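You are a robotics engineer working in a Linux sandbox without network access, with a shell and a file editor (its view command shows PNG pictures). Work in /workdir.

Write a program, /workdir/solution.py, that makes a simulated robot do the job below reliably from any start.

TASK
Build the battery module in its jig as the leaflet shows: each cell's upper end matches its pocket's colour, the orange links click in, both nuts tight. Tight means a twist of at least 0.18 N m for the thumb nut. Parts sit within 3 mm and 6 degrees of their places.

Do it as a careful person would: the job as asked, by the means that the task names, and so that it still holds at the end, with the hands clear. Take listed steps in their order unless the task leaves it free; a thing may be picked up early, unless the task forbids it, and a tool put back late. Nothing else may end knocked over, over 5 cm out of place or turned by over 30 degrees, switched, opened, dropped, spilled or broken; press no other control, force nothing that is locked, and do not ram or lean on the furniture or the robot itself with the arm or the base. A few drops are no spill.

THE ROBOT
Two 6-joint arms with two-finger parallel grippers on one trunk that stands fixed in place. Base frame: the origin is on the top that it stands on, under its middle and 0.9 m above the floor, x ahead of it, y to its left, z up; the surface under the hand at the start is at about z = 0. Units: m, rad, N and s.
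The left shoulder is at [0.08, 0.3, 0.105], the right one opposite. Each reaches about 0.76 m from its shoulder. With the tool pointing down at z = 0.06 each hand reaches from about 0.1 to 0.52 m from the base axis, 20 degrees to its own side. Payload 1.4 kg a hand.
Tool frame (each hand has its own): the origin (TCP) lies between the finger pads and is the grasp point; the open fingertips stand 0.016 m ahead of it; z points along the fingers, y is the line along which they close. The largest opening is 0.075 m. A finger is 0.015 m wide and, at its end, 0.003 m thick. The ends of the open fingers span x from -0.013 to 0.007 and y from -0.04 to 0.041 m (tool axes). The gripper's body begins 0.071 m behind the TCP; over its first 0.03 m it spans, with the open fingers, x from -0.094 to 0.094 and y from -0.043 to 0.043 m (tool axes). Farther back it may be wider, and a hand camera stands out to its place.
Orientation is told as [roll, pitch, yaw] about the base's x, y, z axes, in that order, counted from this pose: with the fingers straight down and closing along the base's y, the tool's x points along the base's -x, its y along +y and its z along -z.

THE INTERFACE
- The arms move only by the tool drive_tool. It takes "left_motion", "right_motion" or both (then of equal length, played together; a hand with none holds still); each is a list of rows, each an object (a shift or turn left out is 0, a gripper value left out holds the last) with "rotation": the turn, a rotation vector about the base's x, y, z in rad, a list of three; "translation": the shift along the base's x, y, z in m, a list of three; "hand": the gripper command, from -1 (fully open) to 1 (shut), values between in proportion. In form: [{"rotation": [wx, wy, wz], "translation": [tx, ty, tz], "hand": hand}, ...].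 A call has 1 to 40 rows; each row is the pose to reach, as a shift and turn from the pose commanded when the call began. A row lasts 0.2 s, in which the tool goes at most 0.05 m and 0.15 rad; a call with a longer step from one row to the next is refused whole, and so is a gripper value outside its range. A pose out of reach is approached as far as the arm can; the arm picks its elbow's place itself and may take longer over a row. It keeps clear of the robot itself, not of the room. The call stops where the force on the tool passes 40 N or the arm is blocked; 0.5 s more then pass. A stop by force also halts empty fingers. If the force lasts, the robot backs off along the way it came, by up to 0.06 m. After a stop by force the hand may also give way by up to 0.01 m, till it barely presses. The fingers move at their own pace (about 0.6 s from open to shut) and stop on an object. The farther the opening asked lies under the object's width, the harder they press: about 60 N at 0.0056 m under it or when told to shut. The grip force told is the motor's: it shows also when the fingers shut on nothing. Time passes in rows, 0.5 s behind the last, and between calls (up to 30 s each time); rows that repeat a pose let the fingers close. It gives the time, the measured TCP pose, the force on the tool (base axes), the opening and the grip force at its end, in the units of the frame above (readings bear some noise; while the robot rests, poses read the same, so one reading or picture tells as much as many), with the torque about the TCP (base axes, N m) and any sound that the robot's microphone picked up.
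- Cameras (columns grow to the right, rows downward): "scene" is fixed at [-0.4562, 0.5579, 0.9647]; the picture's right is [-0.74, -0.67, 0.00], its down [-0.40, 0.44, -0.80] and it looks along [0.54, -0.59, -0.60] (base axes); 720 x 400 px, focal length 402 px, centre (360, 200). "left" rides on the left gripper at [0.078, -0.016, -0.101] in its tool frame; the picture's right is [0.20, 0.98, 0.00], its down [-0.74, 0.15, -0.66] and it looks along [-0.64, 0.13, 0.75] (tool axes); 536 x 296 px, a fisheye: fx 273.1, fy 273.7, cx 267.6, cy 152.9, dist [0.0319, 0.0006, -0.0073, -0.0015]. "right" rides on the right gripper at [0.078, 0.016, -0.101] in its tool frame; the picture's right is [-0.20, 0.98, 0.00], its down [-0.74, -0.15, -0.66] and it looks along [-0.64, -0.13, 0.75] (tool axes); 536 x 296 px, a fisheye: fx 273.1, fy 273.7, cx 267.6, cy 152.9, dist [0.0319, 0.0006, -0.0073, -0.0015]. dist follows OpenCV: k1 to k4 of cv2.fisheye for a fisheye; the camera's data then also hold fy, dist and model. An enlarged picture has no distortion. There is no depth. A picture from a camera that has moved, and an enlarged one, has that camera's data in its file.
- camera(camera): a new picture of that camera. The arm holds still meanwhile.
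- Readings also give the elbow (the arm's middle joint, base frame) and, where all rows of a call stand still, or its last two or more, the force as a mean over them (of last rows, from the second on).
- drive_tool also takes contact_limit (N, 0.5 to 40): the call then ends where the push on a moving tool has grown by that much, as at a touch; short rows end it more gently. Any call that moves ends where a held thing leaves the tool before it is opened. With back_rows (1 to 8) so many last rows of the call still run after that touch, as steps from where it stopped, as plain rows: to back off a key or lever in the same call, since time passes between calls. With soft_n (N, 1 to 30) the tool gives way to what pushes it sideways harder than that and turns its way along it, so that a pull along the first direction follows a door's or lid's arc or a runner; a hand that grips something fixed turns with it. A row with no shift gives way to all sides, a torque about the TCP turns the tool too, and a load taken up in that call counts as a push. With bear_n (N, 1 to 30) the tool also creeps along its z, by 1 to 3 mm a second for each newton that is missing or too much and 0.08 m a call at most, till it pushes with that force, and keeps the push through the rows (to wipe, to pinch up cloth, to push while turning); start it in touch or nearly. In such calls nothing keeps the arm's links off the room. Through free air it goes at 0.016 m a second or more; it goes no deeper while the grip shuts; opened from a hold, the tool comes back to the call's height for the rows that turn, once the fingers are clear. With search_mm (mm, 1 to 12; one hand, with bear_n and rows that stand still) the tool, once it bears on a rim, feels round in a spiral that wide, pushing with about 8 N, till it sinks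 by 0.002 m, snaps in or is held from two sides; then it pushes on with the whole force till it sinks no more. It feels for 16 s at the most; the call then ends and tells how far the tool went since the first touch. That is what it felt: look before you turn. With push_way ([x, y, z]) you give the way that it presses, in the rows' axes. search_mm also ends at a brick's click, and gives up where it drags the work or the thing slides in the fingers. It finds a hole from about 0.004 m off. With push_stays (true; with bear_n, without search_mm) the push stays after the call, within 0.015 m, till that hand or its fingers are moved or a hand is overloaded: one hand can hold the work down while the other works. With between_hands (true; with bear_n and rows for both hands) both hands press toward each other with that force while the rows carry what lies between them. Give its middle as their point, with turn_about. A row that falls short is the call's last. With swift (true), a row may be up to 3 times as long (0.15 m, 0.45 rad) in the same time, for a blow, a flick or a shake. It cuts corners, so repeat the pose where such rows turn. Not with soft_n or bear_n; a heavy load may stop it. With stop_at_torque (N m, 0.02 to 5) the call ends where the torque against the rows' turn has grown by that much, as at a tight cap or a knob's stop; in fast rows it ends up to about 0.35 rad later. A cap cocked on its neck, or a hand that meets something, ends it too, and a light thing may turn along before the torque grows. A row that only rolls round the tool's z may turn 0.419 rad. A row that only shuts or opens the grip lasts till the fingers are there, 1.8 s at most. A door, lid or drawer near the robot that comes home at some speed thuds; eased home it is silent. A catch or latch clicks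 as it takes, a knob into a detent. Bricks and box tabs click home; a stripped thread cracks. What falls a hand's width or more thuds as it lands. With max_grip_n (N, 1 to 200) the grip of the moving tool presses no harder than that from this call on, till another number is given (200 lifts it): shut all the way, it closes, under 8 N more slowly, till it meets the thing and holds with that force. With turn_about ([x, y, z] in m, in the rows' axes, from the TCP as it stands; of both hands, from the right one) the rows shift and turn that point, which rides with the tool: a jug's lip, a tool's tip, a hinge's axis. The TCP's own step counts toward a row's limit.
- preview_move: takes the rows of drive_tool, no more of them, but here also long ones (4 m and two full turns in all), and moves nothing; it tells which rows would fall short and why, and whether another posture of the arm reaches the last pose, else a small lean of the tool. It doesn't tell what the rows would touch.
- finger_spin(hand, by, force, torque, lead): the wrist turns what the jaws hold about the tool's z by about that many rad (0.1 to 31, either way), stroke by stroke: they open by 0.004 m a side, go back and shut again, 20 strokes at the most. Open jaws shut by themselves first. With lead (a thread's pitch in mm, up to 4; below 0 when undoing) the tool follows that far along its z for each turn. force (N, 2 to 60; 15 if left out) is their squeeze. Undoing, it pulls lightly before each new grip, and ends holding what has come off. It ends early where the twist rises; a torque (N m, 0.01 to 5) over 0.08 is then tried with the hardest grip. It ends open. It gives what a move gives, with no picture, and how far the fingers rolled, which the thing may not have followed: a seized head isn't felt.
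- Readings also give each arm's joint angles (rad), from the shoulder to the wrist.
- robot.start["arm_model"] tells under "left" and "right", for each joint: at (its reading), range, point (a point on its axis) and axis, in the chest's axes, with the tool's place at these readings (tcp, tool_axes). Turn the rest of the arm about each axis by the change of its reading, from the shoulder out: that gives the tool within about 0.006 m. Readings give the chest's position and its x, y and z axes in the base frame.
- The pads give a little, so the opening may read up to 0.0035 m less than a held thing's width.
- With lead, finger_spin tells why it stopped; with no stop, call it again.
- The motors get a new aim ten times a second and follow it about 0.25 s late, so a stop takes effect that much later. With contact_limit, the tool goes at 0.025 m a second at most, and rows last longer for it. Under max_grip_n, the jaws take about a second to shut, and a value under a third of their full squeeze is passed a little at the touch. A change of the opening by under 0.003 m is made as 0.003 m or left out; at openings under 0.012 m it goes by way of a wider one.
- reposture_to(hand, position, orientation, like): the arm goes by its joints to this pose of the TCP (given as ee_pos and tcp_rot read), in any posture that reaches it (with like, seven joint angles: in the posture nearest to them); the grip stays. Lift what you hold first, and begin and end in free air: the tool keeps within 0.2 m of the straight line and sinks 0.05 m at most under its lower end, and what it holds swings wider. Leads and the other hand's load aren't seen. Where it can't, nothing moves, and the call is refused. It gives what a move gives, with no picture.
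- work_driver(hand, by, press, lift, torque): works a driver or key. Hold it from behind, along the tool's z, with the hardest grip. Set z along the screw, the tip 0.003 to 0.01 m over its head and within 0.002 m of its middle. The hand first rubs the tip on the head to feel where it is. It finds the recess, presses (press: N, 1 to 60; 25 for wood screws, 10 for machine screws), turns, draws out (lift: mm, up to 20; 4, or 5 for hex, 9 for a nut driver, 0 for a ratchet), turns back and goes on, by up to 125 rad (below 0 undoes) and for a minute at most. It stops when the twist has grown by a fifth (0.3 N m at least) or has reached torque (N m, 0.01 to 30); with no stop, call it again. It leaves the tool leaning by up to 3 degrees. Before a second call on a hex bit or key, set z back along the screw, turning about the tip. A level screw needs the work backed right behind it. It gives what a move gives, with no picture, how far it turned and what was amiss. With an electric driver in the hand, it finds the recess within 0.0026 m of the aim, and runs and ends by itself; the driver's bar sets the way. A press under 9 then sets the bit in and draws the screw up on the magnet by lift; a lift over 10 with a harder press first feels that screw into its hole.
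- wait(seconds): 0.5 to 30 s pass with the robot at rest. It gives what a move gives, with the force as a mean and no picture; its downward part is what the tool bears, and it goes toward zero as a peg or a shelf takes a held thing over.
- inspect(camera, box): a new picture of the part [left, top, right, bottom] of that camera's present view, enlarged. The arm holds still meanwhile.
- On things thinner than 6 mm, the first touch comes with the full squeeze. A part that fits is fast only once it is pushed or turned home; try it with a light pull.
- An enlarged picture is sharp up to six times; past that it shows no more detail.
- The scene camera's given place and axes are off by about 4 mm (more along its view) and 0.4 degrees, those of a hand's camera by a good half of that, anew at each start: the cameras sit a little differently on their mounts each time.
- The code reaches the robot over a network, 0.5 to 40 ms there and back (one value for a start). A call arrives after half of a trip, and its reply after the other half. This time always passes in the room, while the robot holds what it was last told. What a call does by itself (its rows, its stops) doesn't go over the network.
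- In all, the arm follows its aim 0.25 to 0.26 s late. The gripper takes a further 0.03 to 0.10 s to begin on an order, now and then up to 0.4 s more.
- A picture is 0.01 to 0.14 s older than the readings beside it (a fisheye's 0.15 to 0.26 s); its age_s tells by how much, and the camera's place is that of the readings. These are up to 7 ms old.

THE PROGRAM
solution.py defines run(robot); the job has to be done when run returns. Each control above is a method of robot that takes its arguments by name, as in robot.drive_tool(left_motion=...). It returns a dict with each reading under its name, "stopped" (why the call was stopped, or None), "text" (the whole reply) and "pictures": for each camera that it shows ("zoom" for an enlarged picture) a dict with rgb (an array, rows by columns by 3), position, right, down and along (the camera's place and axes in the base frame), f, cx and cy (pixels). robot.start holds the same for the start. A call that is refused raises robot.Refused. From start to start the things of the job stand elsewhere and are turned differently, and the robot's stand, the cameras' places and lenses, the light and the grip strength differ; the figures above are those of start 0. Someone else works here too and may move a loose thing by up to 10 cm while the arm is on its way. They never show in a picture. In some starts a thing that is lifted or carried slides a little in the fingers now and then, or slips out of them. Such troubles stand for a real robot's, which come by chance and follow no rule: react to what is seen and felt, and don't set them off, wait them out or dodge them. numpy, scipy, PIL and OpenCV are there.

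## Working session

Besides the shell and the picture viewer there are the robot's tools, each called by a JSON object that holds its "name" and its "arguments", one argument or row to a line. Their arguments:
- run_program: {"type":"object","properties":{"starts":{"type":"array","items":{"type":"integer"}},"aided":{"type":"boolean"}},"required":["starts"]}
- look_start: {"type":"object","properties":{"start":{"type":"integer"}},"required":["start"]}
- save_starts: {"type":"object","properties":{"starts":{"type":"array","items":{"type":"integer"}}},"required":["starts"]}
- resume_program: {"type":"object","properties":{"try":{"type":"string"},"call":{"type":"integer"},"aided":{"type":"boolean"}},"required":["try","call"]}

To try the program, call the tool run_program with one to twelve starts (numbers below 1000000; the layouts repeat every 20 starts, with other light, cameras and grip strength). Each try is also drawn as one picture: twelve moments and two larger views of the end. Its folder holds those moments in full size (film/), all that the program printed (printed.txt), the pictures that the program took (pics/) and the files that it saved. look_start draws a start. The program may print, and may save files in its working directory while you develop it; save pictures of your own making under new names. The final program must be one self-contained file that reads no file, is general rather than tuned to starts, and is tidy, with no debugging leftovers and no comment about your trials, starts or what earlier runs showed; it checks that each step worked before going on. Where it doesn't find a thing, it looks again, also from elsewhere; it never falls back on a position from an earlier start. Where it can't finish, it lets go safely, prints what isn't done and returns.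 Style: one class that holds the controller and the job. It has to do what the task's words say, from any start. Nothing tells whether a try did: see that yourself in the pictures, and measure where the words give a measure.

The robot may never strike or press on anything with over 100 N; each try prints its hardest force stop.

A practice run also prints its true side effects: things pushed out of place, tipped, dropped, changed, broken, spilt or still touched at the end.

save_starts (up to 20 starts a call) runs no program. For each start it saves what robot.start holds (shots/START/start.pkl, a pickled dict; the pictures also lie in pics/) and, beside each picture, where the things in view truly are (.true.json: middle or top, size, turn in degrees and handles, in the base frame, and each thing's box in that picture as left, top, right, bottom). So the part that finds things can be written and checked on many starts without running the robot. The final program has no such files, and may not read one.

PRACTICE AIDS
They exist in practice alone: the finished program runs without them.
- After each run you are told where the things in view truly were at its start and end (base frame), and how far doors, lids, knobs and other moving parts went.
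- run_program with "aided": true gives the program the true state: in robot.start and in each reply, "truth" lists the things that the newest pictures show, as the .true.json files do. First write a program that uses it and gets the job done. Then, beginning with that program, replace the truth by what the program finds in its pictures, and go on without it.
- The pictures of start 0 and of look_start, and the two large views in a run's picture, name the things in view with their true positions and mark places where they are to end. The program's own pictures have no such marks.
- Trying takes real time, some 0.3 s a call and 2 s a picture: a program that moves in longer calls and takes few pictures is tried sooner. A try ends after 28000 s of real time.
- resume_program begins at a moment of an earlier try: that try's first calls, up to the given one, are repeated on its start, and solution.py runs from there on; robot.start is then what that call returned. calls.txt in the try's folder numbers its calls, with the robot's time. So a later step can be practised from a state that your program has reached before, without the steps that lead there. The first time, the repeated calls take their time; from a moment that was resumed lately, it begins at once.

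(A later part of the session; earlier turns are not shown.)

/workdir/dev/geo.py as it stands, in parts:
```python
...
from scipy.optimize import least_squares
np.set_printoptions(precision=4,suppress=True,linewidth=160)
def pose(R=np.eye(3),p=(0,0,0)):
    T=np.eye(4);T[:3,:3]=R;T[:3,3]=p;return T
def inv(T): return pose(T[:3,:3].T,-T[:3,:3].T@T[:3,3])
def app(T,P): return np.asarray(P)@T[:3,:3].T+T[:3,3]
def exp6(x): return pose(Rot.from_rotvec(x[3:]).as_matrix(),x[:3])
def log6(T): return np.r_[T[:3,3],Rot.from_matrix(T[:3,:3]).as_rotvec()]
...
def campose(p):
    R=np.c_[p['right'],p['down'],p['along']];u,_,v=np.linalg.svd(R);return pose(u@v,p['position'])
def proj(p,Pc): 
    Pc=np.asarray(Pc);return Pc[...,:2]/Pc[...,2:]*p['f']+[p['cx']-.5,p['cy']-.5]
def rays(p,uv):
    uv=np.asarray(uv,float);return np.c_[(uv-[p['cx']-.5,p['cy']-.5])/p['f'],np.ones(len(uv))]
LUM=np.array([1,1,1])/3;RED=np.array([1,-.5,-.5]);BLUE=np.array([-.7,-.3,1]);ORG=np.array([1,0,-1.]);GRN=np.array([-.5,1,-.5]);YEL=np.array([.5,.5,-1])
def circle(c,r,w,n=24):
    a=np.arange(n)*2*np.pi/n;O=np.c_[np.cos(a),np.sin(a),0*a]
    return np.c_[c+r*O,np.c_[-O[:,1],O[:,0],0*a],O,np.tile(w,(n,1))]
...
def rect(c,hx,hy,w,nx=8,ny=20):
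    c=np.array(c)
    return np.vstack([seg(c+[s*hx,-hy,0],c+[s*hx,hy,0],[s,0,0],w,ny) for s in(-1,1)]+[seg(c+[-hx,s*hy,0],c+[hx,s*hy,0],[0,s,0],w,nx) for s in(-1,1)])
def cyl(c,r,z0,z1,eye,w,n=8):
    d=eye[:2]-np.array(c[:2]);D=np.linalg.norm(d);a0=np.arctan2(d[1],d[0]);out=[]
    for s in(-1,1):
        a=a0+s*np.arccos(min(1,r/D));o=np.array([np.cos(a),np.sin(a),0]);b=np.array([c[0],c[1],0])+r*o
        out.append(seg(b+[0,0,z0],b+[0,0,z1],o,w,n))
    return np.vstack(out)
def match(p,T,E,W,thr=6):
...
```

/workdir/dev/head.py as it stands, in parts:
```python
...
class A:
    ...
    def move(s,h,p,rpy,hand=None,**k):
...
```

```bash
cd /workdir/dev; cat >> geo.py <<'E'
def toplane(p,C,uv,z):
    d=rays(p,uv)@C[:3,:3].T;return C[:3,3]+d*((z-C[2,3])/np.minimum(d[:,2],-1e-3))[:,None]
POCK=np.array([[(i//5-.5)*.033,(i%5-2)*.028] for i in range(10)])
def find_rings(p,C):
    im=cv2.GaussianBlur(p['rgb'].astype(np.float32),(0,0),1);R,G,B=im.transpose(2,0,1);out=[]
    for col,m in enumerate([(R>1.35*G+8)&(R>1.3*B),(B>1.22*G+8)&(B>1.4*R)]):
        for c in cv2.findContours(m.astype(np.uint8),cv2.RETR_EXTERNAL,cv2.CHAIN_APPROX_NONE)[0]:
            if len(c)<30:continue
            P=toplane(p,C,c[:,0],.031)[:,:2].astype(np.float32);ctr,r=cv2.minEnclosingCircle(P*1000)
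            if 11<r<16.5 and cv2.contourArea(cv2.convexHull(P*1000))>.75*np.pi*r*r: out.append((ctr[0]/1000,ctr[1]/1000,col))
    out=np.array(out);z=out[:,0]+1j*out[:,1];g=POCK[:,0]+1j*POCK[:,1];best=(0,)
    for a in range(len(z)):
        for b in range(len(z)):
            s=(z[b]-z[a])/(.028j)
            if out[a,2]==out[b,2] or not .85<abs(s)<1.15 or s.real<0:continue
            for k in (0,1,2,3,5,6,7,8):
                if k%2!=out[a,2]:continue
                pr=z[a]+(g-g[k])*s;D=np.abs(pr[:,None]-z)+(np.arange(10)[:,None]%2!=out[:,2]);ok=D.min(1)<.007
                if ok.sum()>best[0]:best=(ok.sum(),np.where(ok)[0],D.argmin(1)[ok])
    return best[1],proj(p,app(inv(C),np.c_[out[best[2],:2],np.full(best[0],.031)]))
def fitpose(p,T,model,Ws=(8,5,3,2),prior=(.02,.1)):
    T0=T
    for W in Ws:
        E=model(inv(T)[:3,3]);Pc=app(T,E[:,:3]);E=E[Pc[:,2]>.03];q,n,ok=match(p,T,E,W,8)
        uv=np.clip(np.round(proj(p,app(T,E[:,:3]))).astype(int),0,535)
        ok&=~p.get('mask',np.zeros((536,536),bool))[uv[:,1],uv[:,0]]
        for it in range(4):
            Pc=app(T,E[ok,:3]);r=((proj(p,Pc)-q[ok])*n[ok]).sum(1)
            g=np.c_[n[ok],-(n[ok]*Pc[:,:2]).sum(1)/Pc[:,2]]*p['f']/Pc[:,2:];J=np.c_[g,np.cross(Pc,g)]
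            w=1/(1+(r/(W/6))**2);Pr=np.diag([1/prior[0]**2]*3+[1/prior[1]**2]*3)
            H=J.T@(J*w[:,None])+Pr;T=exp6(-np.linalg.solve(H,J.T@(w*r)+Pr@log6(T@inv(T0))))@T
    return T,(np.abs(r)<.7).sum(),H
def fk(m,q):
    T=np.eye(4);ax=[];pt=[]
    for i in (0,1,3,4,5,6):
        a=np.array(m['axis'][i]);a/=np.linalg.norm(a);c=np.array(m['point'][i])+[0,0,.105];ax.append(T[:3,:3]@a);pt.append(app(T,c))
        R=Rot.from_rotvec(a*(q[i]-m['at'][i])).as_matrix();T=T@pose(R,c-R@c)
    return T@pose(np.array(m['tool_axes']).T,np.array(m['tcp'])+[0,0,.105]),np.array(ax),np.array(pt)
E
cat > err1.py <<'E'
from geo import *
import sys
def model(eye):
    E=[]
    for i,c in enumerate(POCK):
        w=RED if i%2==0 else BLUE;c3=np.r_[c+[.256,.127],.031]
        E+=[circle(c3,.0132,w,16),circle(c3,.0111,-w,16),circle(np.r_[c+[.356,.127],.024],.0098,-LUM,16)]
    E.append(rect([.356,.127,.024],.03,.095,LUM))
    for s in(-1,1):E+=[cyl([.256,.127+s*.082],.009,.04,.07,eye,-LUM,5),cyl([.256,.127+s*.082],.0027,.085,.11,eye,-LUM,5)]
    E.append(rect([.382,-.214,.039],.03,.095,BLUE)[20:])
    for i,t in enumerate('RBBRRBRRBB'):
        E.append(circle(np.array([.284+i//5*.044,.257+i%5*.036,.077]),.0042,np.array([0,1,0]) if t=='R' else np.array([1,0,0]),10))
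    return np.vstack(E)
out={}
for s in (2,4,5,6,7,9,10,12):
    L,st=pickle.load(open(f'../runs/005_start{s}/log.pkl','rb'))
    p=L[14]['pic'];C=campose(p);idx,uv=find_rings(p,C);P=np.c_[POCK[idx]+[.256,.127],np.full(len(idx),.031)]
    r=least_squares(lambda x:np.r_[(proj(p,app(exp6(x)@inv(C),P))-uv).ravel(),x[:3]*30,x[3:]*10],np.zeros(6))
    T,n,H=fitpose(p,exp6(r.x)@inv(C),model);D0=inv(T)@inv(C);res=[];print('start',s,len(idx))
    for order in (range(14,31),range(13,9,-1)):
        D=D0
        for k in order:
            p=L[k]['pic'];C=campose(p);best=None
            for Di in (D,D0):
                T,n,H=fitpose(p,inv(Di@C),model,(20,12,8,5,3,2))
                if best is None or n>best[1]:best=T,n,H
            T,n,H=best
            if n>100:D=inv(T)@inv(C);res.append((k,inv(T),C,L[k]['read'],n,H))
            if s in(2,7):print(k,n,L[k]['read']['left_ee_pos'],(app(inv(T)@inv(C),L[k]['read']['left_ee_pos'])-L[k]['read']['left_ee_pos'])*1000,np.degrees(log6(inv(T)@inv(C))[3:]))
    k=[r for r in res if r[0]==14][0];print('  n',len(res),(app(k[1]@inv(k[2]),k[3]['left_ee_pos'])-k[3]['left_ee_pos'])*1000,np.degrees(log6(k[1]@inv(k[2]))[3:]))
    out[s]=res,st['arm_model']
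pickle.dump(out,open('err1.pkl','wb'))
E
sed -i 's/precision=4/precision=2/' geo.py; time python3 err1.py
```

```text
start 2 10
14 549 [0.2378, 0.1289, 0.1646] [ 7.99 12.78 -3.76] [3.07 2.53 1.95]
15 495 [0.1978, 0.1289, 0.1502] [ 9.91 13.68 -3.54] [3.4  2.3  1.95]
16 527 [0.2983, 0.1288, 0.1495] [ 6.29  9.67 -4.86] [2.68 2.61 1.78]
17 432 [0.2624, -0.0058, 0.1499] [12.07 14.99 -5.71] [3.64 1.65 1.94]
18 204 [0.2796, -0.0384, 0.0799] [11.04 15.9  -5.32] [4.01 1.73 1.84]
19 291 [0.2856, -0.0459, 0.1287] [11.4  14.68 -7.48] [3.73 1.55 1.8 ]
20 156 [0.276, 0.0267, 0.1695] [  6.19   3.84 -22.83] [ 5.98 -1.14  3.39]
21 523 [0.2603, 0.0998, 0.1482] [ 9.77 11.53 -3.56] [3.61 2.03 2.28]
22 506 [0.2603, 0.1311, 0.148] [ 7.71 10.16 -3.63] [3.54 1.86 2.28]
23 484 [0.3545, 0.1292, 0.1341] [ 3.66  7.2  -3.83] [3.13 2.31 1.81]
24 301 [0.3534, 0.1301, 0.0449] [ 4.77  8.01 -2.89] [3.21 2.46 1.76]
25 480 [0.3539, 0.131, 0.1315] [ 5.91  6.78 -4.93] [3.04 2.18 1.84]
26 266 [0.3793, 0.2703, 0.1135] [ 1.17  1.25 -3.54] [1.86 3.42 1.88]
27 439 [0.299, 0.2203, 0.1497] [ 5.26  6.81 -3.61] [2.52 2.84 1.85]
28 498 [0.2588, 0.1304, 0.1505] [ 8.52 11.23 -3.36] [3.59 1.87 1.99]
29 542 [0.2392, 0.1289, 0.1475] [ 8.08 12.03 -4.21] [3.15 2.43 1.37]
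30 37 [0.259, 0.3309, 0.1476] [-3.96  1.78 -2.07] [6.27 0.29 5.02]
13 481 [0.2885, 0.2202, 0.1623] [ 4.92  6.71 -3.63] [1.82 3.25 1.88]
12 58 [0.3397, 0.2683, 0.1205] [ 0.47  4.43 -3.23] [0.61 0.52 0.65]
11 262 [0.2899, 0.2685, 0.1221] [ 3.7   4.88 -2.42] [1.16 3.53 1.89]
10 198 [0.2692, 0.3289, 0.1643] [ 1.97  1.9  -2.63] [0.18 3.68 1.95]
  n 19 [ 7.99 12.78 -3.76] [3.07 2.53 1.95]
start 4 10
  n 18 [ 8.21 15.46 -2.7 ] [ 4.67  1.72 -0.28]
start 5 10
  n 19 [ 1.52 -3.91 -3.37] [-2.26 -0.05  1.42]
start 6 10
  n 21 [ 0.65  2.63 -2.18] [-1.27  0.07  2.09]
start 7 10
14 545 [0.2373, 0.1302, 0.1635] [ 3.89  5.08 -4.25] [2.03 0.96 2.6 ]
15 494 [0.1994, 0.1288, 0.15] [ 6.5   5.94 -3.93] [2.29 0.8  2.61]
16 546 [0.2995, 0.129, 0.1498] [ 2.11  2.1  -4.31] [1.85 0.93 2.46]
17 429 [0.258, -0.0001, 0.1514] [ 7.13  7.18 -6.51] [2.24 0.3  2.59]
18 200 [0.2774, -0.0389, 0.0827] [ 5.85  7.35 -5.46] [2.57 0.33 2.65]
19 296 [0.2781, -0.0396, 0.1296] [ 5.3   4.69 -7.49] [2.36 0.23 2.17]
20 163 [0.2758, 0.029, 0.1665] [9.19 4.66 8.52] [-0.58  3.95  0.89]
21 19 [0.279, 0.0307, 0.1664] [ 1.26 -4.82  9.69] [5.81 1.14 1.76]
22 204 [0.2606, 0.1246, 0.1415] [ 1.53  2.49 -5.95] [ 1.96 -0.26  2.3 ]
23 175 [0.3547, 0.1303, 0.1287] [-10.23   4.4   -4.36] [ 2.45 -3.39  2.5 ]
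24 204 [0.3541, 0.129, 0.0421] [-0.05  6.18 -1.13] [2.77 0.8  2.35]
25 227 [0.3542, 0.1288, 0.1286] [ 0.37  5.8  -3.9 ] [2.69 0.67 2.48]
26 223 [0.3787, 0.2706, 0.1089] [-1.89  0.23 -1.56] [2.14 1.8  2.23]
27 227 [0.3007, 0.2221, 0.1435] [ 0.33  6.04 -2.82] [2.49 0.79 2.43]
28 194 [0.2581, 0.1314, 0.1444] [ 3.04  8.69 -3.46] [3.09 0.48 2.54]
29 227 [0.2405, 0.1302, 0.1443] [ 2.5   2.47 -4.19] [2.5  0.99 1.65]
30 53 [0.2591, 0.3308, 0.1438] [ 1.81 13.67  1.89] [-2.43  4.17  0.49]
13 506 [0.2876, 0.22, 0.1648] [ 2.01  3.14 -3.99] [1.33 1.42 2.56]
12 194 [0.3396, 0.2682, 0.1216] [-1.16 -1.21 -3.13] [0.92 1.58 2.4 ]
11 283 [0.2903, 0.2682, 0.1218] [-0.34  2.24 -1.15] [0.96 1.91 2.5 ]
10 187 [0.2688, 0.3294, 0.1658] [-0.65 -0.78 -2.89] [0.34 1.69 2.7 ]
  n 19 [ 3.89  5.08 -4.25] [2.03 0.96 2.6 ]
start 9 10
  n 20 [ 2.51  6.46 -0.38] [ 0.5  -0.03  0.05]
start 10 10
  n 20 [ 3.64  3.53 -1.28] [ 2.28 -0.66 -1.76]
start 12 10
  n 20 [ 2.45  7.02 -0.12] [ 2.02  0.36 -0.62]
real	0m14.056s
user	0m13.907s
sys	0m0.156s
```

```bash
cd /workdir/dev; cat > err2.py <<'E'
from geo import *
out=pickle.load(open('err1.pkl','rb'))
M0=pose(np.array([[.2036,-.7389,-.6423],[.9791,.1537,.1335],[0,-.656,.7547]]),[.078,-.016,-.101])
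def grav(ax,pt,T):
    # masses at mid links
    cs=[(pt[1]+pt[2])/2,(pt[2]+pt[3])/2,(pt[3]+pt[4])/2,(pt[5]+T[:3,3])/2*.5+pt[5]*.5];ms=[1.2,1.0,.4,.9];first=[1,2,3,5]
    return np.array([sum(np.cross(c-pt[j],[0,0,-9.81*m])@ax[j] for c,m,f in zip(cs,ms,first) if j<=f) for j in range(6)])
for s,(res,am) in out.items():
    res=[r for r in res if r[4]>(250 if r[0]>=20 else 180) and not (s in(7,) and r[0]>19)]
    m=am['left'];A=[];b=[];W=[];fe=[]
    for k,Ct,C,rd,n,H in res:
        T,ax,pt=fk(m,rd['left_joint angles']);tcp=np.array(rd['left_ee_pos']);fe.append(T[:3,3]-tcp)
        D=Ct@inv(C);e=np.r_[app(D,tcp)-tcp,log6(D)[3:]]
        J=np.r_[np.cross(ax,tcp-pt).T,ax.T];R=C[:3,:3]
        Jm=np.block([[R,np.cross(R.T,tcp-C[:3,3]).T],[np.zeros((3,3)),R]])
        A.append(np.c_[J,Jm,(J*grav(ax,pt,T))[:,1:5]]);b.append(e)
    A=np.array(A);b=np.array(b);w=np.array([1/.0005]*3+[1/.002]*3)
    for name,pr in(('off',[.05]*6+[.002]*3+[.003]*3+[1e-7]*4),('off+grav',[.05]*6+[.002]*3+[.003]*3+[.01]*4)):
        x=np.linalg.lstsq(np.vstack([(A*w[:,None]).reshape(-1,16),np.diag(1/np.array(pr))]),np.r_[(b*w).ravel(),np.zeros(16)])[0]
        r=b-A@x;print(s,len(res),name,'dq',np.degrees(x[:6]),'mount',x[6:9]*1000,np.degrees(x[9:12]),'c',x[12:]*1000,'\n     rms',r[:,:3].std(0)*1000,np.degrees(r[:,3:].std(0)))
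    if s in (2,4):
        for (k,*_),ri in zip(res,r):print('   ',k,ri[:3]*1000,np.degrees(ri[3:]))
    print('  fk err',np.abs(fe).max(0)*1000)
E
python3 err2.py
```

```text
2 18 off dq [-1.43  2.39 -1.93  3.16  0.94  0.42] mount [1.59 2.94 4.7 ] [0.13 0.08 0.02] c [-0. -0.  0.  0.] 
     rms [1.11 3.88 1.93] [0.2  0.12 0.19]
2 18 off+grav dq [-1.45  3.4  -1.66  3.52  0.92  0.4 ] mount [1.51 1.68 5.44] [0.02 0.1  0.04] c [-2.38 -2.88 22.78 -5.3 ] 
     rms [1.   3.94 1.11] [0.26 0.17 0.19]
    14 [ 0.4   1.78 -0.55] [-0.1  -0.05  0.06]
    15 [ 1.95  3.58 -1.25] [-0.08 -0.05  0.06]
    16 [-0.46 -2.98 -0.45] [-0.1  -0.12 -0.11]
    17 [1.23 1.83 1.16] [0.24 0.07 0.03]
    18 [-0.31  1.74  1.73] [ 0.74  0.35 -0.05]
    19 [ 0.8  -0.82  0.62] [ 0.42  0.03 -0.12]
    21 [ 0.78  3.68 -0.02] [0.26 0.15 0.39]
    22 [ 1.76  5.14 -0.87] [0.05 0.03 0.4 ]
    23 [-0.71 -0.64  1.14] [ 0.21  0.06 -0.08]
    24 [0.63 0.04 2.39] [ 0.28  0.2  -0.13]
    25 [ 1.51 -0.96 -0.03] [ 0.13 -0.05 -0.04]
    26 [ 1.79 -5.99  1.4 ] [0.05 0.08 0.01]
    27 [ 3.07  1.16 -0.95] [-0.19 -0.14 -0.04]
    28 [ 2.57  6.22 -0.59] [0.08 0.04 0.1 ]
    29 [ 0.35  1.25 -1.14] [-0.03 -0.1  -0.51]
    13 [ 0.99 -4.93 -1.02] [-0.23 -0.22 -0.  ]
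    11 [ 1.77 -6.33 -0.35] [-0.26 -0.28 -0.  ]
    10 [ 1.81 -8.05 -1.38] [-0.36 -0.4   0.07]
  fk err [0.48 0.4  0.73]
4 17 off dq [-0.83  2.83 -1.87  3.05  2.92 -1.25] mount [ 1.11  3.52 -0.41] [ 0.15  0.01 -0.04] c [-0.  0.  0.  0.] 
     rms [1.73 3.2  2.95] [0.32 0.17 0.44]
4 17 off+grav dq [-0.85  4.17 -5.79  3.21  2.9  -1.27] mount [ 1.12  2.64 -0.4 ] [ 0.1   0.01 -0.03] c [-3.27 14.15 31.01  7.16] 
     rms [1.64 3.22 1.99] [0.39 0.21 0.44]
    14 [ 0.93  2.32 -0.54] [-0.21 -0.    0.11]
    15 [ 2.67  2.02 -0.33] [-0.13  0.07 -0.03]
    16 [-3.1  -3.56  0.49] [-0.09 -0.07 -0.11]
    17 [1.7  3.93 0.39] [0.53 0.18 0.12]
    18 [-0.26  3.04  4.37] [0.84 0.27 0.08]
    19 [ 0.6  -1.59 -0.25] [ 0.59  0.04 -0.19]
    20 [ 1.05 -2.4  -0.03] [-0.05 -0.47 -1.17]
    21 [0.37 2.59 0.2 ] [0.25 0.08 1.02]
    22 [ 0.58  3.53 -1.74] [ 0.17 -0.31  0.79]
    23 [-2.73 -2.1   1.53] [ 0.15  0.06 -0.16]
    24 [ 0.4  -1.51  4.13] [ 0.27  0.33 -0.11]
    25 [ 1.34 -3.13 -2.89] [ 0.05  0.03 -0.12]
    27 [ 3.37 -0.48 -1.79] [-0.26 -0.03 -0.01]
    28 [ 2.38  5.24 -1.48] [ 0.08 -0.25  0.14]
    29 [-0.33  0.01 -0.64] [-0.06 -0.13 -0.41]
    13 [ 2.03 -4.5  -2.92] [-0.59 -0.18  0.02]
    11 [ 0.69 -6.14  1.53] [-0.79 -0.36  0.05]
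  fk err [0.51 0.47 0.68]
5 15 off dq [ 0.19 -1.45  1.97 -2.17 -1.48  1.43] mount [-1.74  1.34  3.79] [ 0.1  -0.08 -0.05] c [ 0. -0. -0.  0.] 
     rms [1.62 2.47 2.4 ] [0.23 0.29 0.52]
5 15 off+grav dq [ 0.18 -2.33  0.57 -2.43 -1.5   1.42] mount [-1.79  2.11  3.1 ] [ 0.22 -0.05 -0.01] c [  2.4    6.62 -25.98  19.05] 
     rms [1.61 2.47 2.08] [0.22 0.32 0.52]
  fk err [0.46 0.74 0.43]
6 8 off dq [-0.65  0.06  1.34 -1.72 -1.56  1.22] mount [ 5.05 -0.47 -3.95] [-0.73 -0.   -0.11] c [ 0. -0.  0.  0.] 
     rms [2.24 2.11 1.33] [0.12 0.14 0.1 ]
6 8 off+grav dq [-0.48 -0.99  1.62 -2.09 -1.41  1.39] mount [ 4.72  1.4  -3.83] [-0.48 -0.01 -0.12] c [1.83 1.3  5.65 5.3 ] 
     rms [2.22 2.08 1.15] [0.11 0.16 0.1 ]
  fk err [0.33 0.4  0.51]
7 10 off dq [-0.19  0.5   0.86  1.13  0.82  2.35] mount [-1.93  4.72  4.06] [-0.59 -0.19 -0.15] c [ 0.  0. -0.  0.] 
     rms [1.02 1.59 0.94] [0.09 0.14 0.14]
7 10 off+grav dq [-0.09 -0.01  1.15  0.9   0.89  2.45] mount [-1.98  5.76  4.03] [-0.44 -0.2  -0.16] c [ 0.84  0.13 -2.58 11.39] 
     rms [1.01 1.53 0.86] [0.11 0.16 0.14]
  fk err [0.47 0.34 0.22]
9 10 off dq [-0.28 -1.89  0.88 -0.37  0.05 -0.26] mount [-3.03 -0.13  4.48] [0.8  1.   0.95] c [ 0. -0. -0. -0.] 
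     rms [2.9  2.16 3.73] [0.97 1.32 0.16]
9 10 off+grav dq [-0.22 -3.09 13.38 -0.93  0.15 -0.2 ] mount [-3.33  1.91  3.57] [1.   0.98 0.93] c [  2.52 -46.36 -19.2    3.57] 
     rms [2.95 2.18 2.96] [0.97 1.33 0.16]
  fk err [0.62 0.43 0.29]
10 9 off dq [ 0.47  0.62 -0.39  1.38  1.65 -1.27] mount [-3.51  1.13  3.19] [-0.93 -0.21 -0.1 ] c [ 0. -0.  0.  0.] 
     rms [0.54 0.8  0.64] [0.11 0.08 0.09]
10 9 off+grav dq [ 0.55  0.16  0.78  1.16  1.7  -1.19] mount [-3.53  2.04  3.05] [-0.78 -0.21 -0.1 ] c [ 0.85 -3.49  1.97 13.09] 
     rms [0.52 0.75 0.55] [0.12 0.1  0.09]
  fk err [0.39 0.32 0.42]
12 10 off dq [ 0.01  0.59 -0.08  1.72  0.83 -0.67] mount [-0.99  3.14  3.15] [-1.01 -0.11 -0.08] c [ 0. -0.  0.  0.] 
     rms [0.7  1.06 0.39] [0.13 0.1  0.11]
12 10 off+grav dq [ 0.08  0.2   0.6   1.53  0.88 -0.6 ] mount [-1.02  3.9   3.07] [-0.87 -0.11 -0.08] c [ 0.65 -1.72  2.28 14.2 ] 
     rms [0.7  1.01 0.37] [0.14 0.11 0.11]
  fk err [0.51 0.41 0.51]
```

```bash
cd /workdir/dev; python3 - <<'E'
s=open('err2.py').read()
s=s.replace("(J*grav(ax,pt,T))[:,1:5]])","(J*grav(ax,pt,T))[:,1:5],np.eye(6)[:,:3]])").replace("[1e-7]*4)","[1e-7]*4+[.02]*3)").replace("[.01]*4)","[.01]*4+[.02]*3)").replace("16","19")
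s=s.replace("r[4]>(250 if r[0]>=20 else 180)","r[4]>(300 if r[0]>=20 else 180)")
open('err2.py','w').write(s)
E
python3 err2.py | grep -v 'fk err'
```

```text
2 17 off dq [0.03 0.09 0.25 3.49 0.98 1.88] mount [1.58 2.52 2.29] [-0.02  0.05 -0.01] c [ 0.    0.   -0.   -0.   15.8  -0.19 -4.51] 
     rms [0.74 0.76 0.64] [0.18 0.13 0.2 ]
2 17 off+grav dq [ 0.11 -0.47 -0.28  3.27  0.99  1.96] mount [1.68 2.75 2.23] [ 0.02  0.04 -0.02] c [ 0.96  3.71 -5.64  1.66 16.65 -0.36 -3.97] 
     rms [0.73 0.69 0.56] [0.16 0.14 0.2 ]
    14 [-0.19  0.35  0.26] [-0.    0.14  0.06]
    15 [0.62 0.01 0.64] [0.14 0.25 0.06]
    16 [-0.61 -1.36 -0.86] [-0.16 -0.17 -0.11]
    17 [ 0.74  0.62 -0.05] [ 0.02 -0.1   0.03]
    18 [-0.1   0.96  0.45] [ 0.25  0.03 -0.05]
    19 [ 0.32 -0.31 -0.58] [ 0.08 -0.23 -0.12]
    21 [ 0.22  0.34 -0.5 ] [0.17 0.05 0.39]
    22 [-0.23  0.07 -0.37] [0.08 0.05 0.4 ]
    23 [-1.91 -0.72  0.33] [ 0.04 -0.21 -0.08]
    24 [-0.22 -0.33  1.06] [ 0.12 -0.03 -0.13]
    25 [ 0.35 -1.06 -0.96] [-0.08 -0.33 -0.04]
    27 [1.28 0.61 0.36] [-0.1   0.02 -0.04]
    28 [0.51 1.08 0.04] [0.15 0.07 0.1 ]
    29 [-0.13 -0.37 -0.31] [ 0.05  0.05 -0.51]
    13 [ 0.25 -0.77 -0.43] [-0.2  -0.09 -0.  ]
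    11 [0.34 0.06 0.74] [-0.23 -0.11 -0.  ]
    10 [-1.23  0.81  0.17] [-0.38 -0.14  0.07]
4 16 off dq [0.73 0.36 0.67 3.2  2.91 0.33] mount [ 1.41  2.36 -1.01] [-0.   -0.03 -0.06] c [ 0.    0.    0.    0.   16.12 -0.87 -2.22] 
     rms [1.51 1.59 1.63] [0.3  0.17 0.46]
4 16 off+grav dq [0.76 0.19 0.92 3.05 2.91 0.35] mount [ 1.44  2.34 -1.04] [ 0.05 -0.03 -0.06] c [ 0.25 -0.25  4.83  8.95 16.38 -0.94 -1.71] 
     rms [1.51 1.59 1.64] [0.29 0.18 0.46]
    14 [0.64 1.25 0.5 ] [-0.14  0.14  0.1 ]
    15 [ 1.58 -1.17  1.66] [ 0.07  0.35 -0.03]
    16 [-3.12 -1.43  0.3 ] [-0.15 -0.14 -0.11]
    17 [ 1.4   3.3  -0.57] [ 0.31 -0.04  0.11]
    18 [0.06 2.7  3.2 ] [ 0.33 -0.08  0.07]
    19 [ 0.36 -0.72 -1.28] [ 0.23 -0.28 -0.2 ]
    20 [ 0.29 -2.96  0.17] [-0.02 -0.31 -1.17]
    21 [0.   0.07 0.03] [ 0.18 -0.03  1.01]
    22 [-0.97 -0.31 -1.03] [ 0.28 -0.29  0.79]
    23 [-3.54 -0.71  0.81] [ 0.06 -0.19 -0.17]
    25 [ 0.6  -1.75 -3.64] [-0.08 -0.25 -0.13]
    27 [ 1.88  0.54 -0.51] [-0.07  0.19 -0.01]
    28 [ 0.74  1.4  -0.71] [ 0.22 -0.21  0.13]
    29 [-0.69 -1.15  0.32] [ 0.04  0.02 -0.42]
    13 [ 1.6   0.12 -2.03] [-0.57 -0.11  0.01]
    11 [-0.81  0.82  2.8 ] [-0.74 -0.16  0.05]
5 12 off dq [-0.43  0.28 -0.37 -1.63 -1.64  0.91] mount [-2.64  4.4   2.73] [0.17 0.08 0.11] c [ 0.   -0.    0.   -0.   -9.41  3.64 -4.34] 
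     rms [1.49 1.52 1.56] [0.22 0.15 0.5 ]
5 12 off+grav dq [-0.38 -0.55  0.16 -1.96 -1.67  0.96] mount [-2.67  4.57  2.86] [0.19 0.11 0.14] c [ 1.64  0.3   5.92 -2.59 -8.46  3.25 -3.13] 
     rms [1.45 1.5  1.47] [0.23 0.15 0.5 ]
6 8 off dq [-0.52  0.02  2.18 -2.5  -1.56  1.37] mount [ 3.96 -1.8  -2.94] [-0.75 -0.02 -0.1 ] c [ 0.   -0.    0.    0.    0.37  1.93  5.1 ] 
     rms [2.21 2.11 1.36] [0.12 0.14 0.1 ]
6 8 off+grav dq [-0.29 -1.17  2.91 -3.28 -1.4   1.59] mount [ 4.36 -1.26 -2.5 ] [-0.49 -0.03 -0.12] c [2.01 1.51 5.68 5.31 1.71 1.58 7.95] 
     rms [2.16 2.07 1.19] [0.11 0.17 0.1 ]
7 10 off dq [-0.17  0.38  0.31  1.83  0.83  2.29] mount [ 3.07 -1.17 -1.67] [-0.61 -0.16 -0.22] c [ 0.    0.    0.    0.    9.97 -3.56 -3.53] 
     rms [0.96 1.3  1.01] [0.09 0.15 0.14]
7 10 off+grav dq [-0.03 -0.3   0.83  1.4   0.94  2.42] mount [ 3.42 -0.8  -1.4 ] [-0.42 -0.18 -0.24] c [ 1.1   0.35 -1.2   8.06 10.71 -3.85 -2.01] 
     rms [0.92 1.23 0.89] [0.11 0.17 0.14]
9 9 off dq [-0.29  0.54  0.82 -0.14 -0.09 -0.39] mount [ 4.79 -1.72 -2.9 ] [-1.02 -0.27 -0.32] c [ 0.   -0.    0.    0.    3.19 -2.91  2.74] 
     rms [2.12 2.31 1.35] [0.11 0.12 0.14]
9 9 off+grav dq [-0.13 -0.24  2.71 -0.77  0.02 -0.23] mount [ 5.08 -1.42 -2.61] [-0.81 -0.28 -0.34] c [ 1.36 -4.25  4.22 13.36  4.   -2.99  5.15] 
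     rms [2.1  2.27 1.22] [0.14 0.15 0.14]
10 9 off dq [ 0.39  0.58 -1.18  2.2   1.65 -1.39] mount [-0.49 -0.26 -0.23] [-0.93 -0.17 -0.13] c [ 0.   -0.    0.    0.    4.2  -2.94 -5.29] 
     rms [0.45 0.76 0.66] [0.11 0.08 0.09]
10 9 off+grav dq [ 0.49  0.07  0.13  1.79  1.71 -1.29] mount [-0.32  0.01 -0.02] [-0.78 -0.18 -0.14] c [ 0.9  -3.11  2.69 11.58  4.61 -2.99 -3.75] 
     rms [0.43 0.73 0.55] [0.12 0.11 0.09]
12 10 off dq [ 0.01  0.5  -0.51  2.27  0.83 -0.74] mount [ 3.38 -1.16 -1.18] [-1.02 -0.08 -0.14] c [ 0.    0.    0.    0.    7.56 -3.4  -2.88] 
     rms [0.55 0.85 0.42] [0.13 0.1  0.11]
12 10 off+grav dq [ 0.11 -0.03  0.27  1.93  0.91 -0.64] mount [ 3.63 -0.92 -0.99] [-0.86 -0.09 -0.15] c [ 0.85 -1.26  3.87 11.54  8.09 -3.59 -1.66] 
     rms [0.54 0.79 0.37] [0.13 0.12 0.11]
```

```bash
cd /workdir; cp dev/head.py solution.py; cat >> solution.py <<'E'
def run(robot):
    a=A(robot);B=[100,0,436,170]
    def look(tag):
        a.look('left',B);a.log[-1]['tag']=tag;a.log[-1]['cmd']=a.cmd['left'][0].copy()
    def rows(ds,**k):
        a.last=robot.drive_tool(left_motion=[dict(translation=list(map(float,d[:3])),rotation=list(map(float,d[3:]))) for d in ds],**k)
        p,Q=a.cmd['left'];a.cmd['left']=(p+ds[-1][:3],Rot.from_rotvec(ds[-1][3:]).as_matrix()@Q)
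    a.move('left',[.30,.30,.165],[0,0,0]);a.move('left',[.26,.127,.165],[0,0,0]);look('ref')
    a.move('left',[.26,.127,.10],[0,0,0],hand=1);look('down')
    for ax in (0,1,2,5):
        for s in [1]*5+[-1]*7:
            d=np.zeros(6);d[ax]=s*(.001 if ax<3 else .008);rows([d]);look(f'ax{ax}{s:+d}')
    for k in range(6):
        d=np.array([[.003,0,0],[0,.003,0],[-.002,-.002,0],[-.001,0,.002],[0,-.001,0],[.001,.001,-.002]][k]+[0,0,0.])
        amp=np.array([.004,.004,.004,.015,.015,.03])
        rows([d+amp*(-1)**(i//2)*(1-(i//2)/7) for i in range(14)]+[d]);look('dither')
    a.move('left',[.26,.127,.165],[0,0,0]);a.move('left',[.29,-.01,.165],[0,0,0]);a.move('left',[.29,-.01,.05],[0,0,-1.2]);a.look('left',[0,0,536,200])
    a.move('left',[.29,-.01,.16],[0,0,-1.2]);a.move('left',[.309,.127,.16],[0,0,-1.57]);a.move('left',[.356,.127,.06],[0,0,-1.57]);look('above')
    rows([np.array([0,0,-.002*i,0,0,0]) for i in range(1,21)],contact_limit=6);look('touch');print(a.last['text'],a.last['stopped'])
    for k in range(4):
        rows([np.array([0,0,-.001,0,0,0])]*3);look('push');print(a.last['left_ee_pos'],a.last['left_wrist_force'],a.last['stopped'])
    for k in range(5):
        rows([np.array([0,0,.002,0,0,0])]*3);look('up');print(a.last['left_ee_pos'],a.last['left_wrist_force'],a.last['stopped'])
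    rows([np.array([0,0,.03,0,0,0])])
    pickle.dump((a.log,{k:v for k,v in robot.start.items() if k!='pictures'}),open('log.pkl','wb'))
E
```

```text
(no output)
```

{"name": "run_program", "arguments": {
  "starts": [6,4]
}}

```text
start 6: the program ran to its end; ended at 88 s after 142 calls; force stops 0; side effects: none; picture: runs/006_start6/film.png
truly, at the start (base frame, m): module cell middle [0.284, 0.401, 0.045], turned -90.0 degrees; module cell middle [0.284, 0.329, 0.045], turned -90.0 degrees; module cell middle [0.284, 0.365, 0.045], turned -90.0 degrees; module cell middle [0.284, 0.293, 0.045], turned -90.0 degrees; module cell middle [0.284, 0.257, 0.045], turned -90.0 degrees; module cell middle [0.328, 0.401, 0.045], turned -90.0 degrees; module cell middle [0.328, 0.329, 0.045], turned -90.0 degrees; module cell middle [0.328, 0.365, 0.045], turned -90.0 degrees; module cell middle [0.328, 0.293, 0.045], turned -90.0 degrees; module cell middle [0.328, 0.257, 0.045], turned -90.0 degrees; upper cell holder middle [0.356, 0.127, 0.018], turned -90.0 degrees; protection board middle [0.386, 0.329, 0.023], turned -90.0 degrees; module lid middle [0.382, -0.214, 0.026], turned -90.0 degrees; cell link middle [0.286, -0.132, 0.019], turned -90.0 degrees; cell link middle [0.286, -0.17, 0.019], turned -90.0 degrees; cell link middle [0.286, -0.208, 0.019], turned -90.0 degrees
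truly, at the end (base frame, m): module cell middle [0.284, 0.401, 0.045], turned -90.0 degrees; module cell middle [0.284, 0.329, 0.045], turned -90.0 degrees; module cell middle [0.284, 0.365, 0.045], turned -90.0 degrees; module cell middle [0.284, 0.293, 0.045], turned -90.0 degrees; module cell middle [0.284, 0.257, 0.045], turned -90.0 degrees; module cell middle [0.328, 0.401, 0.045], turned -90.0 degrees; module cell middle [0.328, 0.329, 0.045], turned -90.0 degrees; module cell middle [0.328, 0.365, 0.045], turned -90.0 degrees; module cell middle [0.328, 0.293, 0.045], turned -90.0 degrees; module cell middle [0.328, 0.257, 0.045], turned -90.0 degrees; upper cell holder middle [0.376, 0.051, 0.018], turned -93.0 degrees; protection board middle [0.386, 0.329, 0.023], turned -90.0 degrees; module lid middle [0.382, -0.214, 0.026], turned -90.0 degrees; cell link middle [0.286, -0.132, 0.019], turned -90.0 degrees; cell link middle [0.286, -0.17, 0.019], turned -90.0 degrees; cell link middle [0.286, -0.208, 0.019], turned -90.0 degrees
clock: 76.5
left_ee_pos: [0.3414, 0.191, 0.029]
left_tcp_rot: [0.002, 0.002, -1.566]
left_wrist_force: [-0.7, 0.4, 0.6]
left_wrist_torque: [0.01, 0.0, 0.01]
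left_width: 0.0
left_grasp_force: 41.5
left_joint angles: [0.497, 0.25, 0.0, 1.932, 0.958, 1.573, -1.068]
left_elbow: [0.135, 0.2591, 0.361]
right_ee_pos: [0.3975, -0.2964, 0.1194]
right_tcp_rot: [0.003, 0.029, 0.0]
right_wrist_force: [-0.7, -0.6, 0.1]
right_wrist_torque: [-0.03, 0.03, 0.01]
right_width: 0.0749
right_grasp_force: 0.0
right_joint angles: [0.007, 0.459, 0.0, 1.285, 1.426, 1.567, 0.007]
right_elbow: [0.1968, -0.2991, 0.342]
left joints allow a turn about the tool's z of: [0.873, -3.316]
chest position: [0.0002, 0.0, 0.105]
chest axes: [[1.0, 0.0, 0.0], [0.0, 1.0, 0.0], [0.0, 0.0, 1.0]]
stopped in row 18 (left hand): the force on the tool changed by as much as was asked; the commanded pose now lies on the row's line, as far along as the tool got stopped in row 18 (left hand): the force on the tool changed by as much as was asked; the commanded pose now lies on the row's line, as far along as the tool got
[0.3414, 0.1912, 0.0289] [-1.4, 0.5, -0.6] None
[0.3415, 0.1912, 0.0288] [-0.2, 0.5, 1.3] None
[0.3415, 0.1911, 0.0288] [-0.5, 0.6, 2.1] None
[0.3415, 0.1911, 0.0287] [-0.7, 0.2, 2.2] None
[0.3415, 0.1912, 0.0288] [-1.5, 0.2, 0.2] None
[0.3415, 0.1924, 0.0292] [-0.6, 0.7, -0.6] None
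[0.3418, 0.1913, 0.0302] [-0.5, -0.4, -0.2] None
[0.3409, 0.1921, 0.0313] [0.1, 0.3, -0.6] None
[0.3407, 0.1919, 0.0322] [0.0, 0.8, -0.5] None

start 4: the program ran to its end; ended at 87 s after 142 calls; force stops 0; side effects: none; picture: runs/006_start4/film.png
truly, at the start (base frame, m): module cell middle [0.284, 0.401, 0.045], turned -90.0 degrees; module cell middle [0.284, 0.329, 0.045], turned -90.0 degrees; module cell middle [0.284, 0.365, 0.045], turned -90.0 degrees; module cell middle [0.284, 0.293, 0.045], turned -90.0 degrees; module cell middle [0.284, 0.257, 0.045], turned -90.0 degrees; module cell middle [0.328, 0.401, 0.045], turned -90.0 degrees; module cell middle [0.328, 0.329, 0.045], turned -90.0 degrees; module cell middle [0.328, 0.365, 0.045], turned -90.0 degrees; module cell middle [0.328, 0.293, 0.045], turned -90.0 degrees; module cell middle [0.328, 0.257, 0.045], turned -90.0 degrees; upper cell holder middle [0.356, 0.127, 0.018], turned -90.0 degrees; protection board middle [0.386, 0.329, 0.023], turned -90.0 degrees; module lid middle [0.382, -0.214, 0.026], turned -90.0 degrees; cell link middle [0.286, -0.132, 0.019], turned -90.0 degrees; cell link middle [0.286, -0.17, 0.019], turned -90.0 degrees; cell link middle [0.286, -0.208, 0.019], turned -90.0 degrees
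truly, at the end (base frame, m): module cell middle [0.284, 0.401, 0.045], turned -90.0 degrees; module cell middle [0.284, 0.329, 0.045], turned -90.0 degrees; module cell middle [0.284, 0.365, 0.045], turned -90.0 degrees; module cell middle [0.284, 0.293, 0.045], turned -90.0 degrees; module cell middle [0.284, 0.257, 0.045], turned -90.0 degrees; module cell middle [0.328, 0.401, 0.045], turned -90.0 degrees; module cell middle [0.328, 0.329, 0.045], turned -90.0 degrees; module cell middle [0.328, 0.365, 0.045], turned -90.0 degrees; module cell middle [0.328, 0.293, 0.045], turned -90.0 degrees; module cell middle [0.328, 0.257, 0.045], turned -90.0 degrees; upper cell holder middle [0.356, 0.127, 0.018], turned -90.0 degrees; protection board middle [0.386, 0.329, 0.023], turned -90.0 degrees; module lid middle [0.382, -0.214, 0.026], turned -90.0 degrees; cell link middle [0.286, -0.132, 0.019], turned -90.0 degrees; cell link middle [0.286, -0.17, 0.019], turned -90.0 degrees; cell link middle [0.286, -0.208, 0.019], turned -90.0 degrees
clock: 75.8
left_ee_pos: [0.3411, 0.1916, 0.0398]
left_tcp_rot: [0.002, 0.0, -1.567]
left_wrist_force: [0.6, -0.6, 1.4]
left_wrist_torque: [0.05, 0.07, 0.0]
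left_width: 0.0
left_grasp_force: 43.5
left_joint angles: [0.497, 0.232, 0.0, 1.909, 0.998, 1.573, -1.07]
left_elbow: [0.1311, 0.2609, 0.3621]
right_ee_pos: [0.3983, -0.2973, 0.1198]
right_tcp_rot: [0.002, 0.028, 0.0]
right_wrist_force: [0.5, 0.0, -0.2]
right_wrist_torque: [-0.01, 0.02, 0.03]
right_width: 0.0749
right_grasp_force: 0.1
right_joint angles: [0.007, 0.461, 0.0, 1.281, 1.428, 1.569, 0.007]
right_elbow: [0.197, -0.299, 0.341]
left joints allow a turn about the tool's z of: [0.873, -3.316]
chest position: [-0.0, -0.0001, 0.105]
chest axes: [[1.0, 0.0, 0.0], [0.0, 1.0, 0.0], [0.0, 0.0, 1.0]]
stopped in row 15 (left hand): the force on the tool changed by as much as was asked; the commanded pose now lies on the row's line, as far along as the tool got stopped in row 15 (left hand): the force on the tool changed by as much as was asked; the commanded pose now lies on the row's line, as far along as the tool got
[0.341, 0.1915, 0.0396] [0.1, 0.2, 0.7] None
[0.3414, 0.192, 0.0395] [0.8, -1.3, 1.1] None
[0.3412, 0.1917, 0.0394] [-0.4, 0.2, 2.1] None
[0.3413, 0.1916, 0.0394] [1.5, -1.0, 2.0] None
[0.3412, 0.1916, 0.0395] [1.1, -1.6, 2.8] None
[0.3409, 0.1917, 0.0397] [0.0, -0.4, 0.3] None
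[0.3409, 0.1916, 0.0403] [-0.9, 0.9, -0.7] None
[0.3409, 0.1914, 0.0416] [-1.4, 1.1, 0.6] None
[0.3408, 0.1919, 0.0436] [2.2, -1.4, -1.3] None
```

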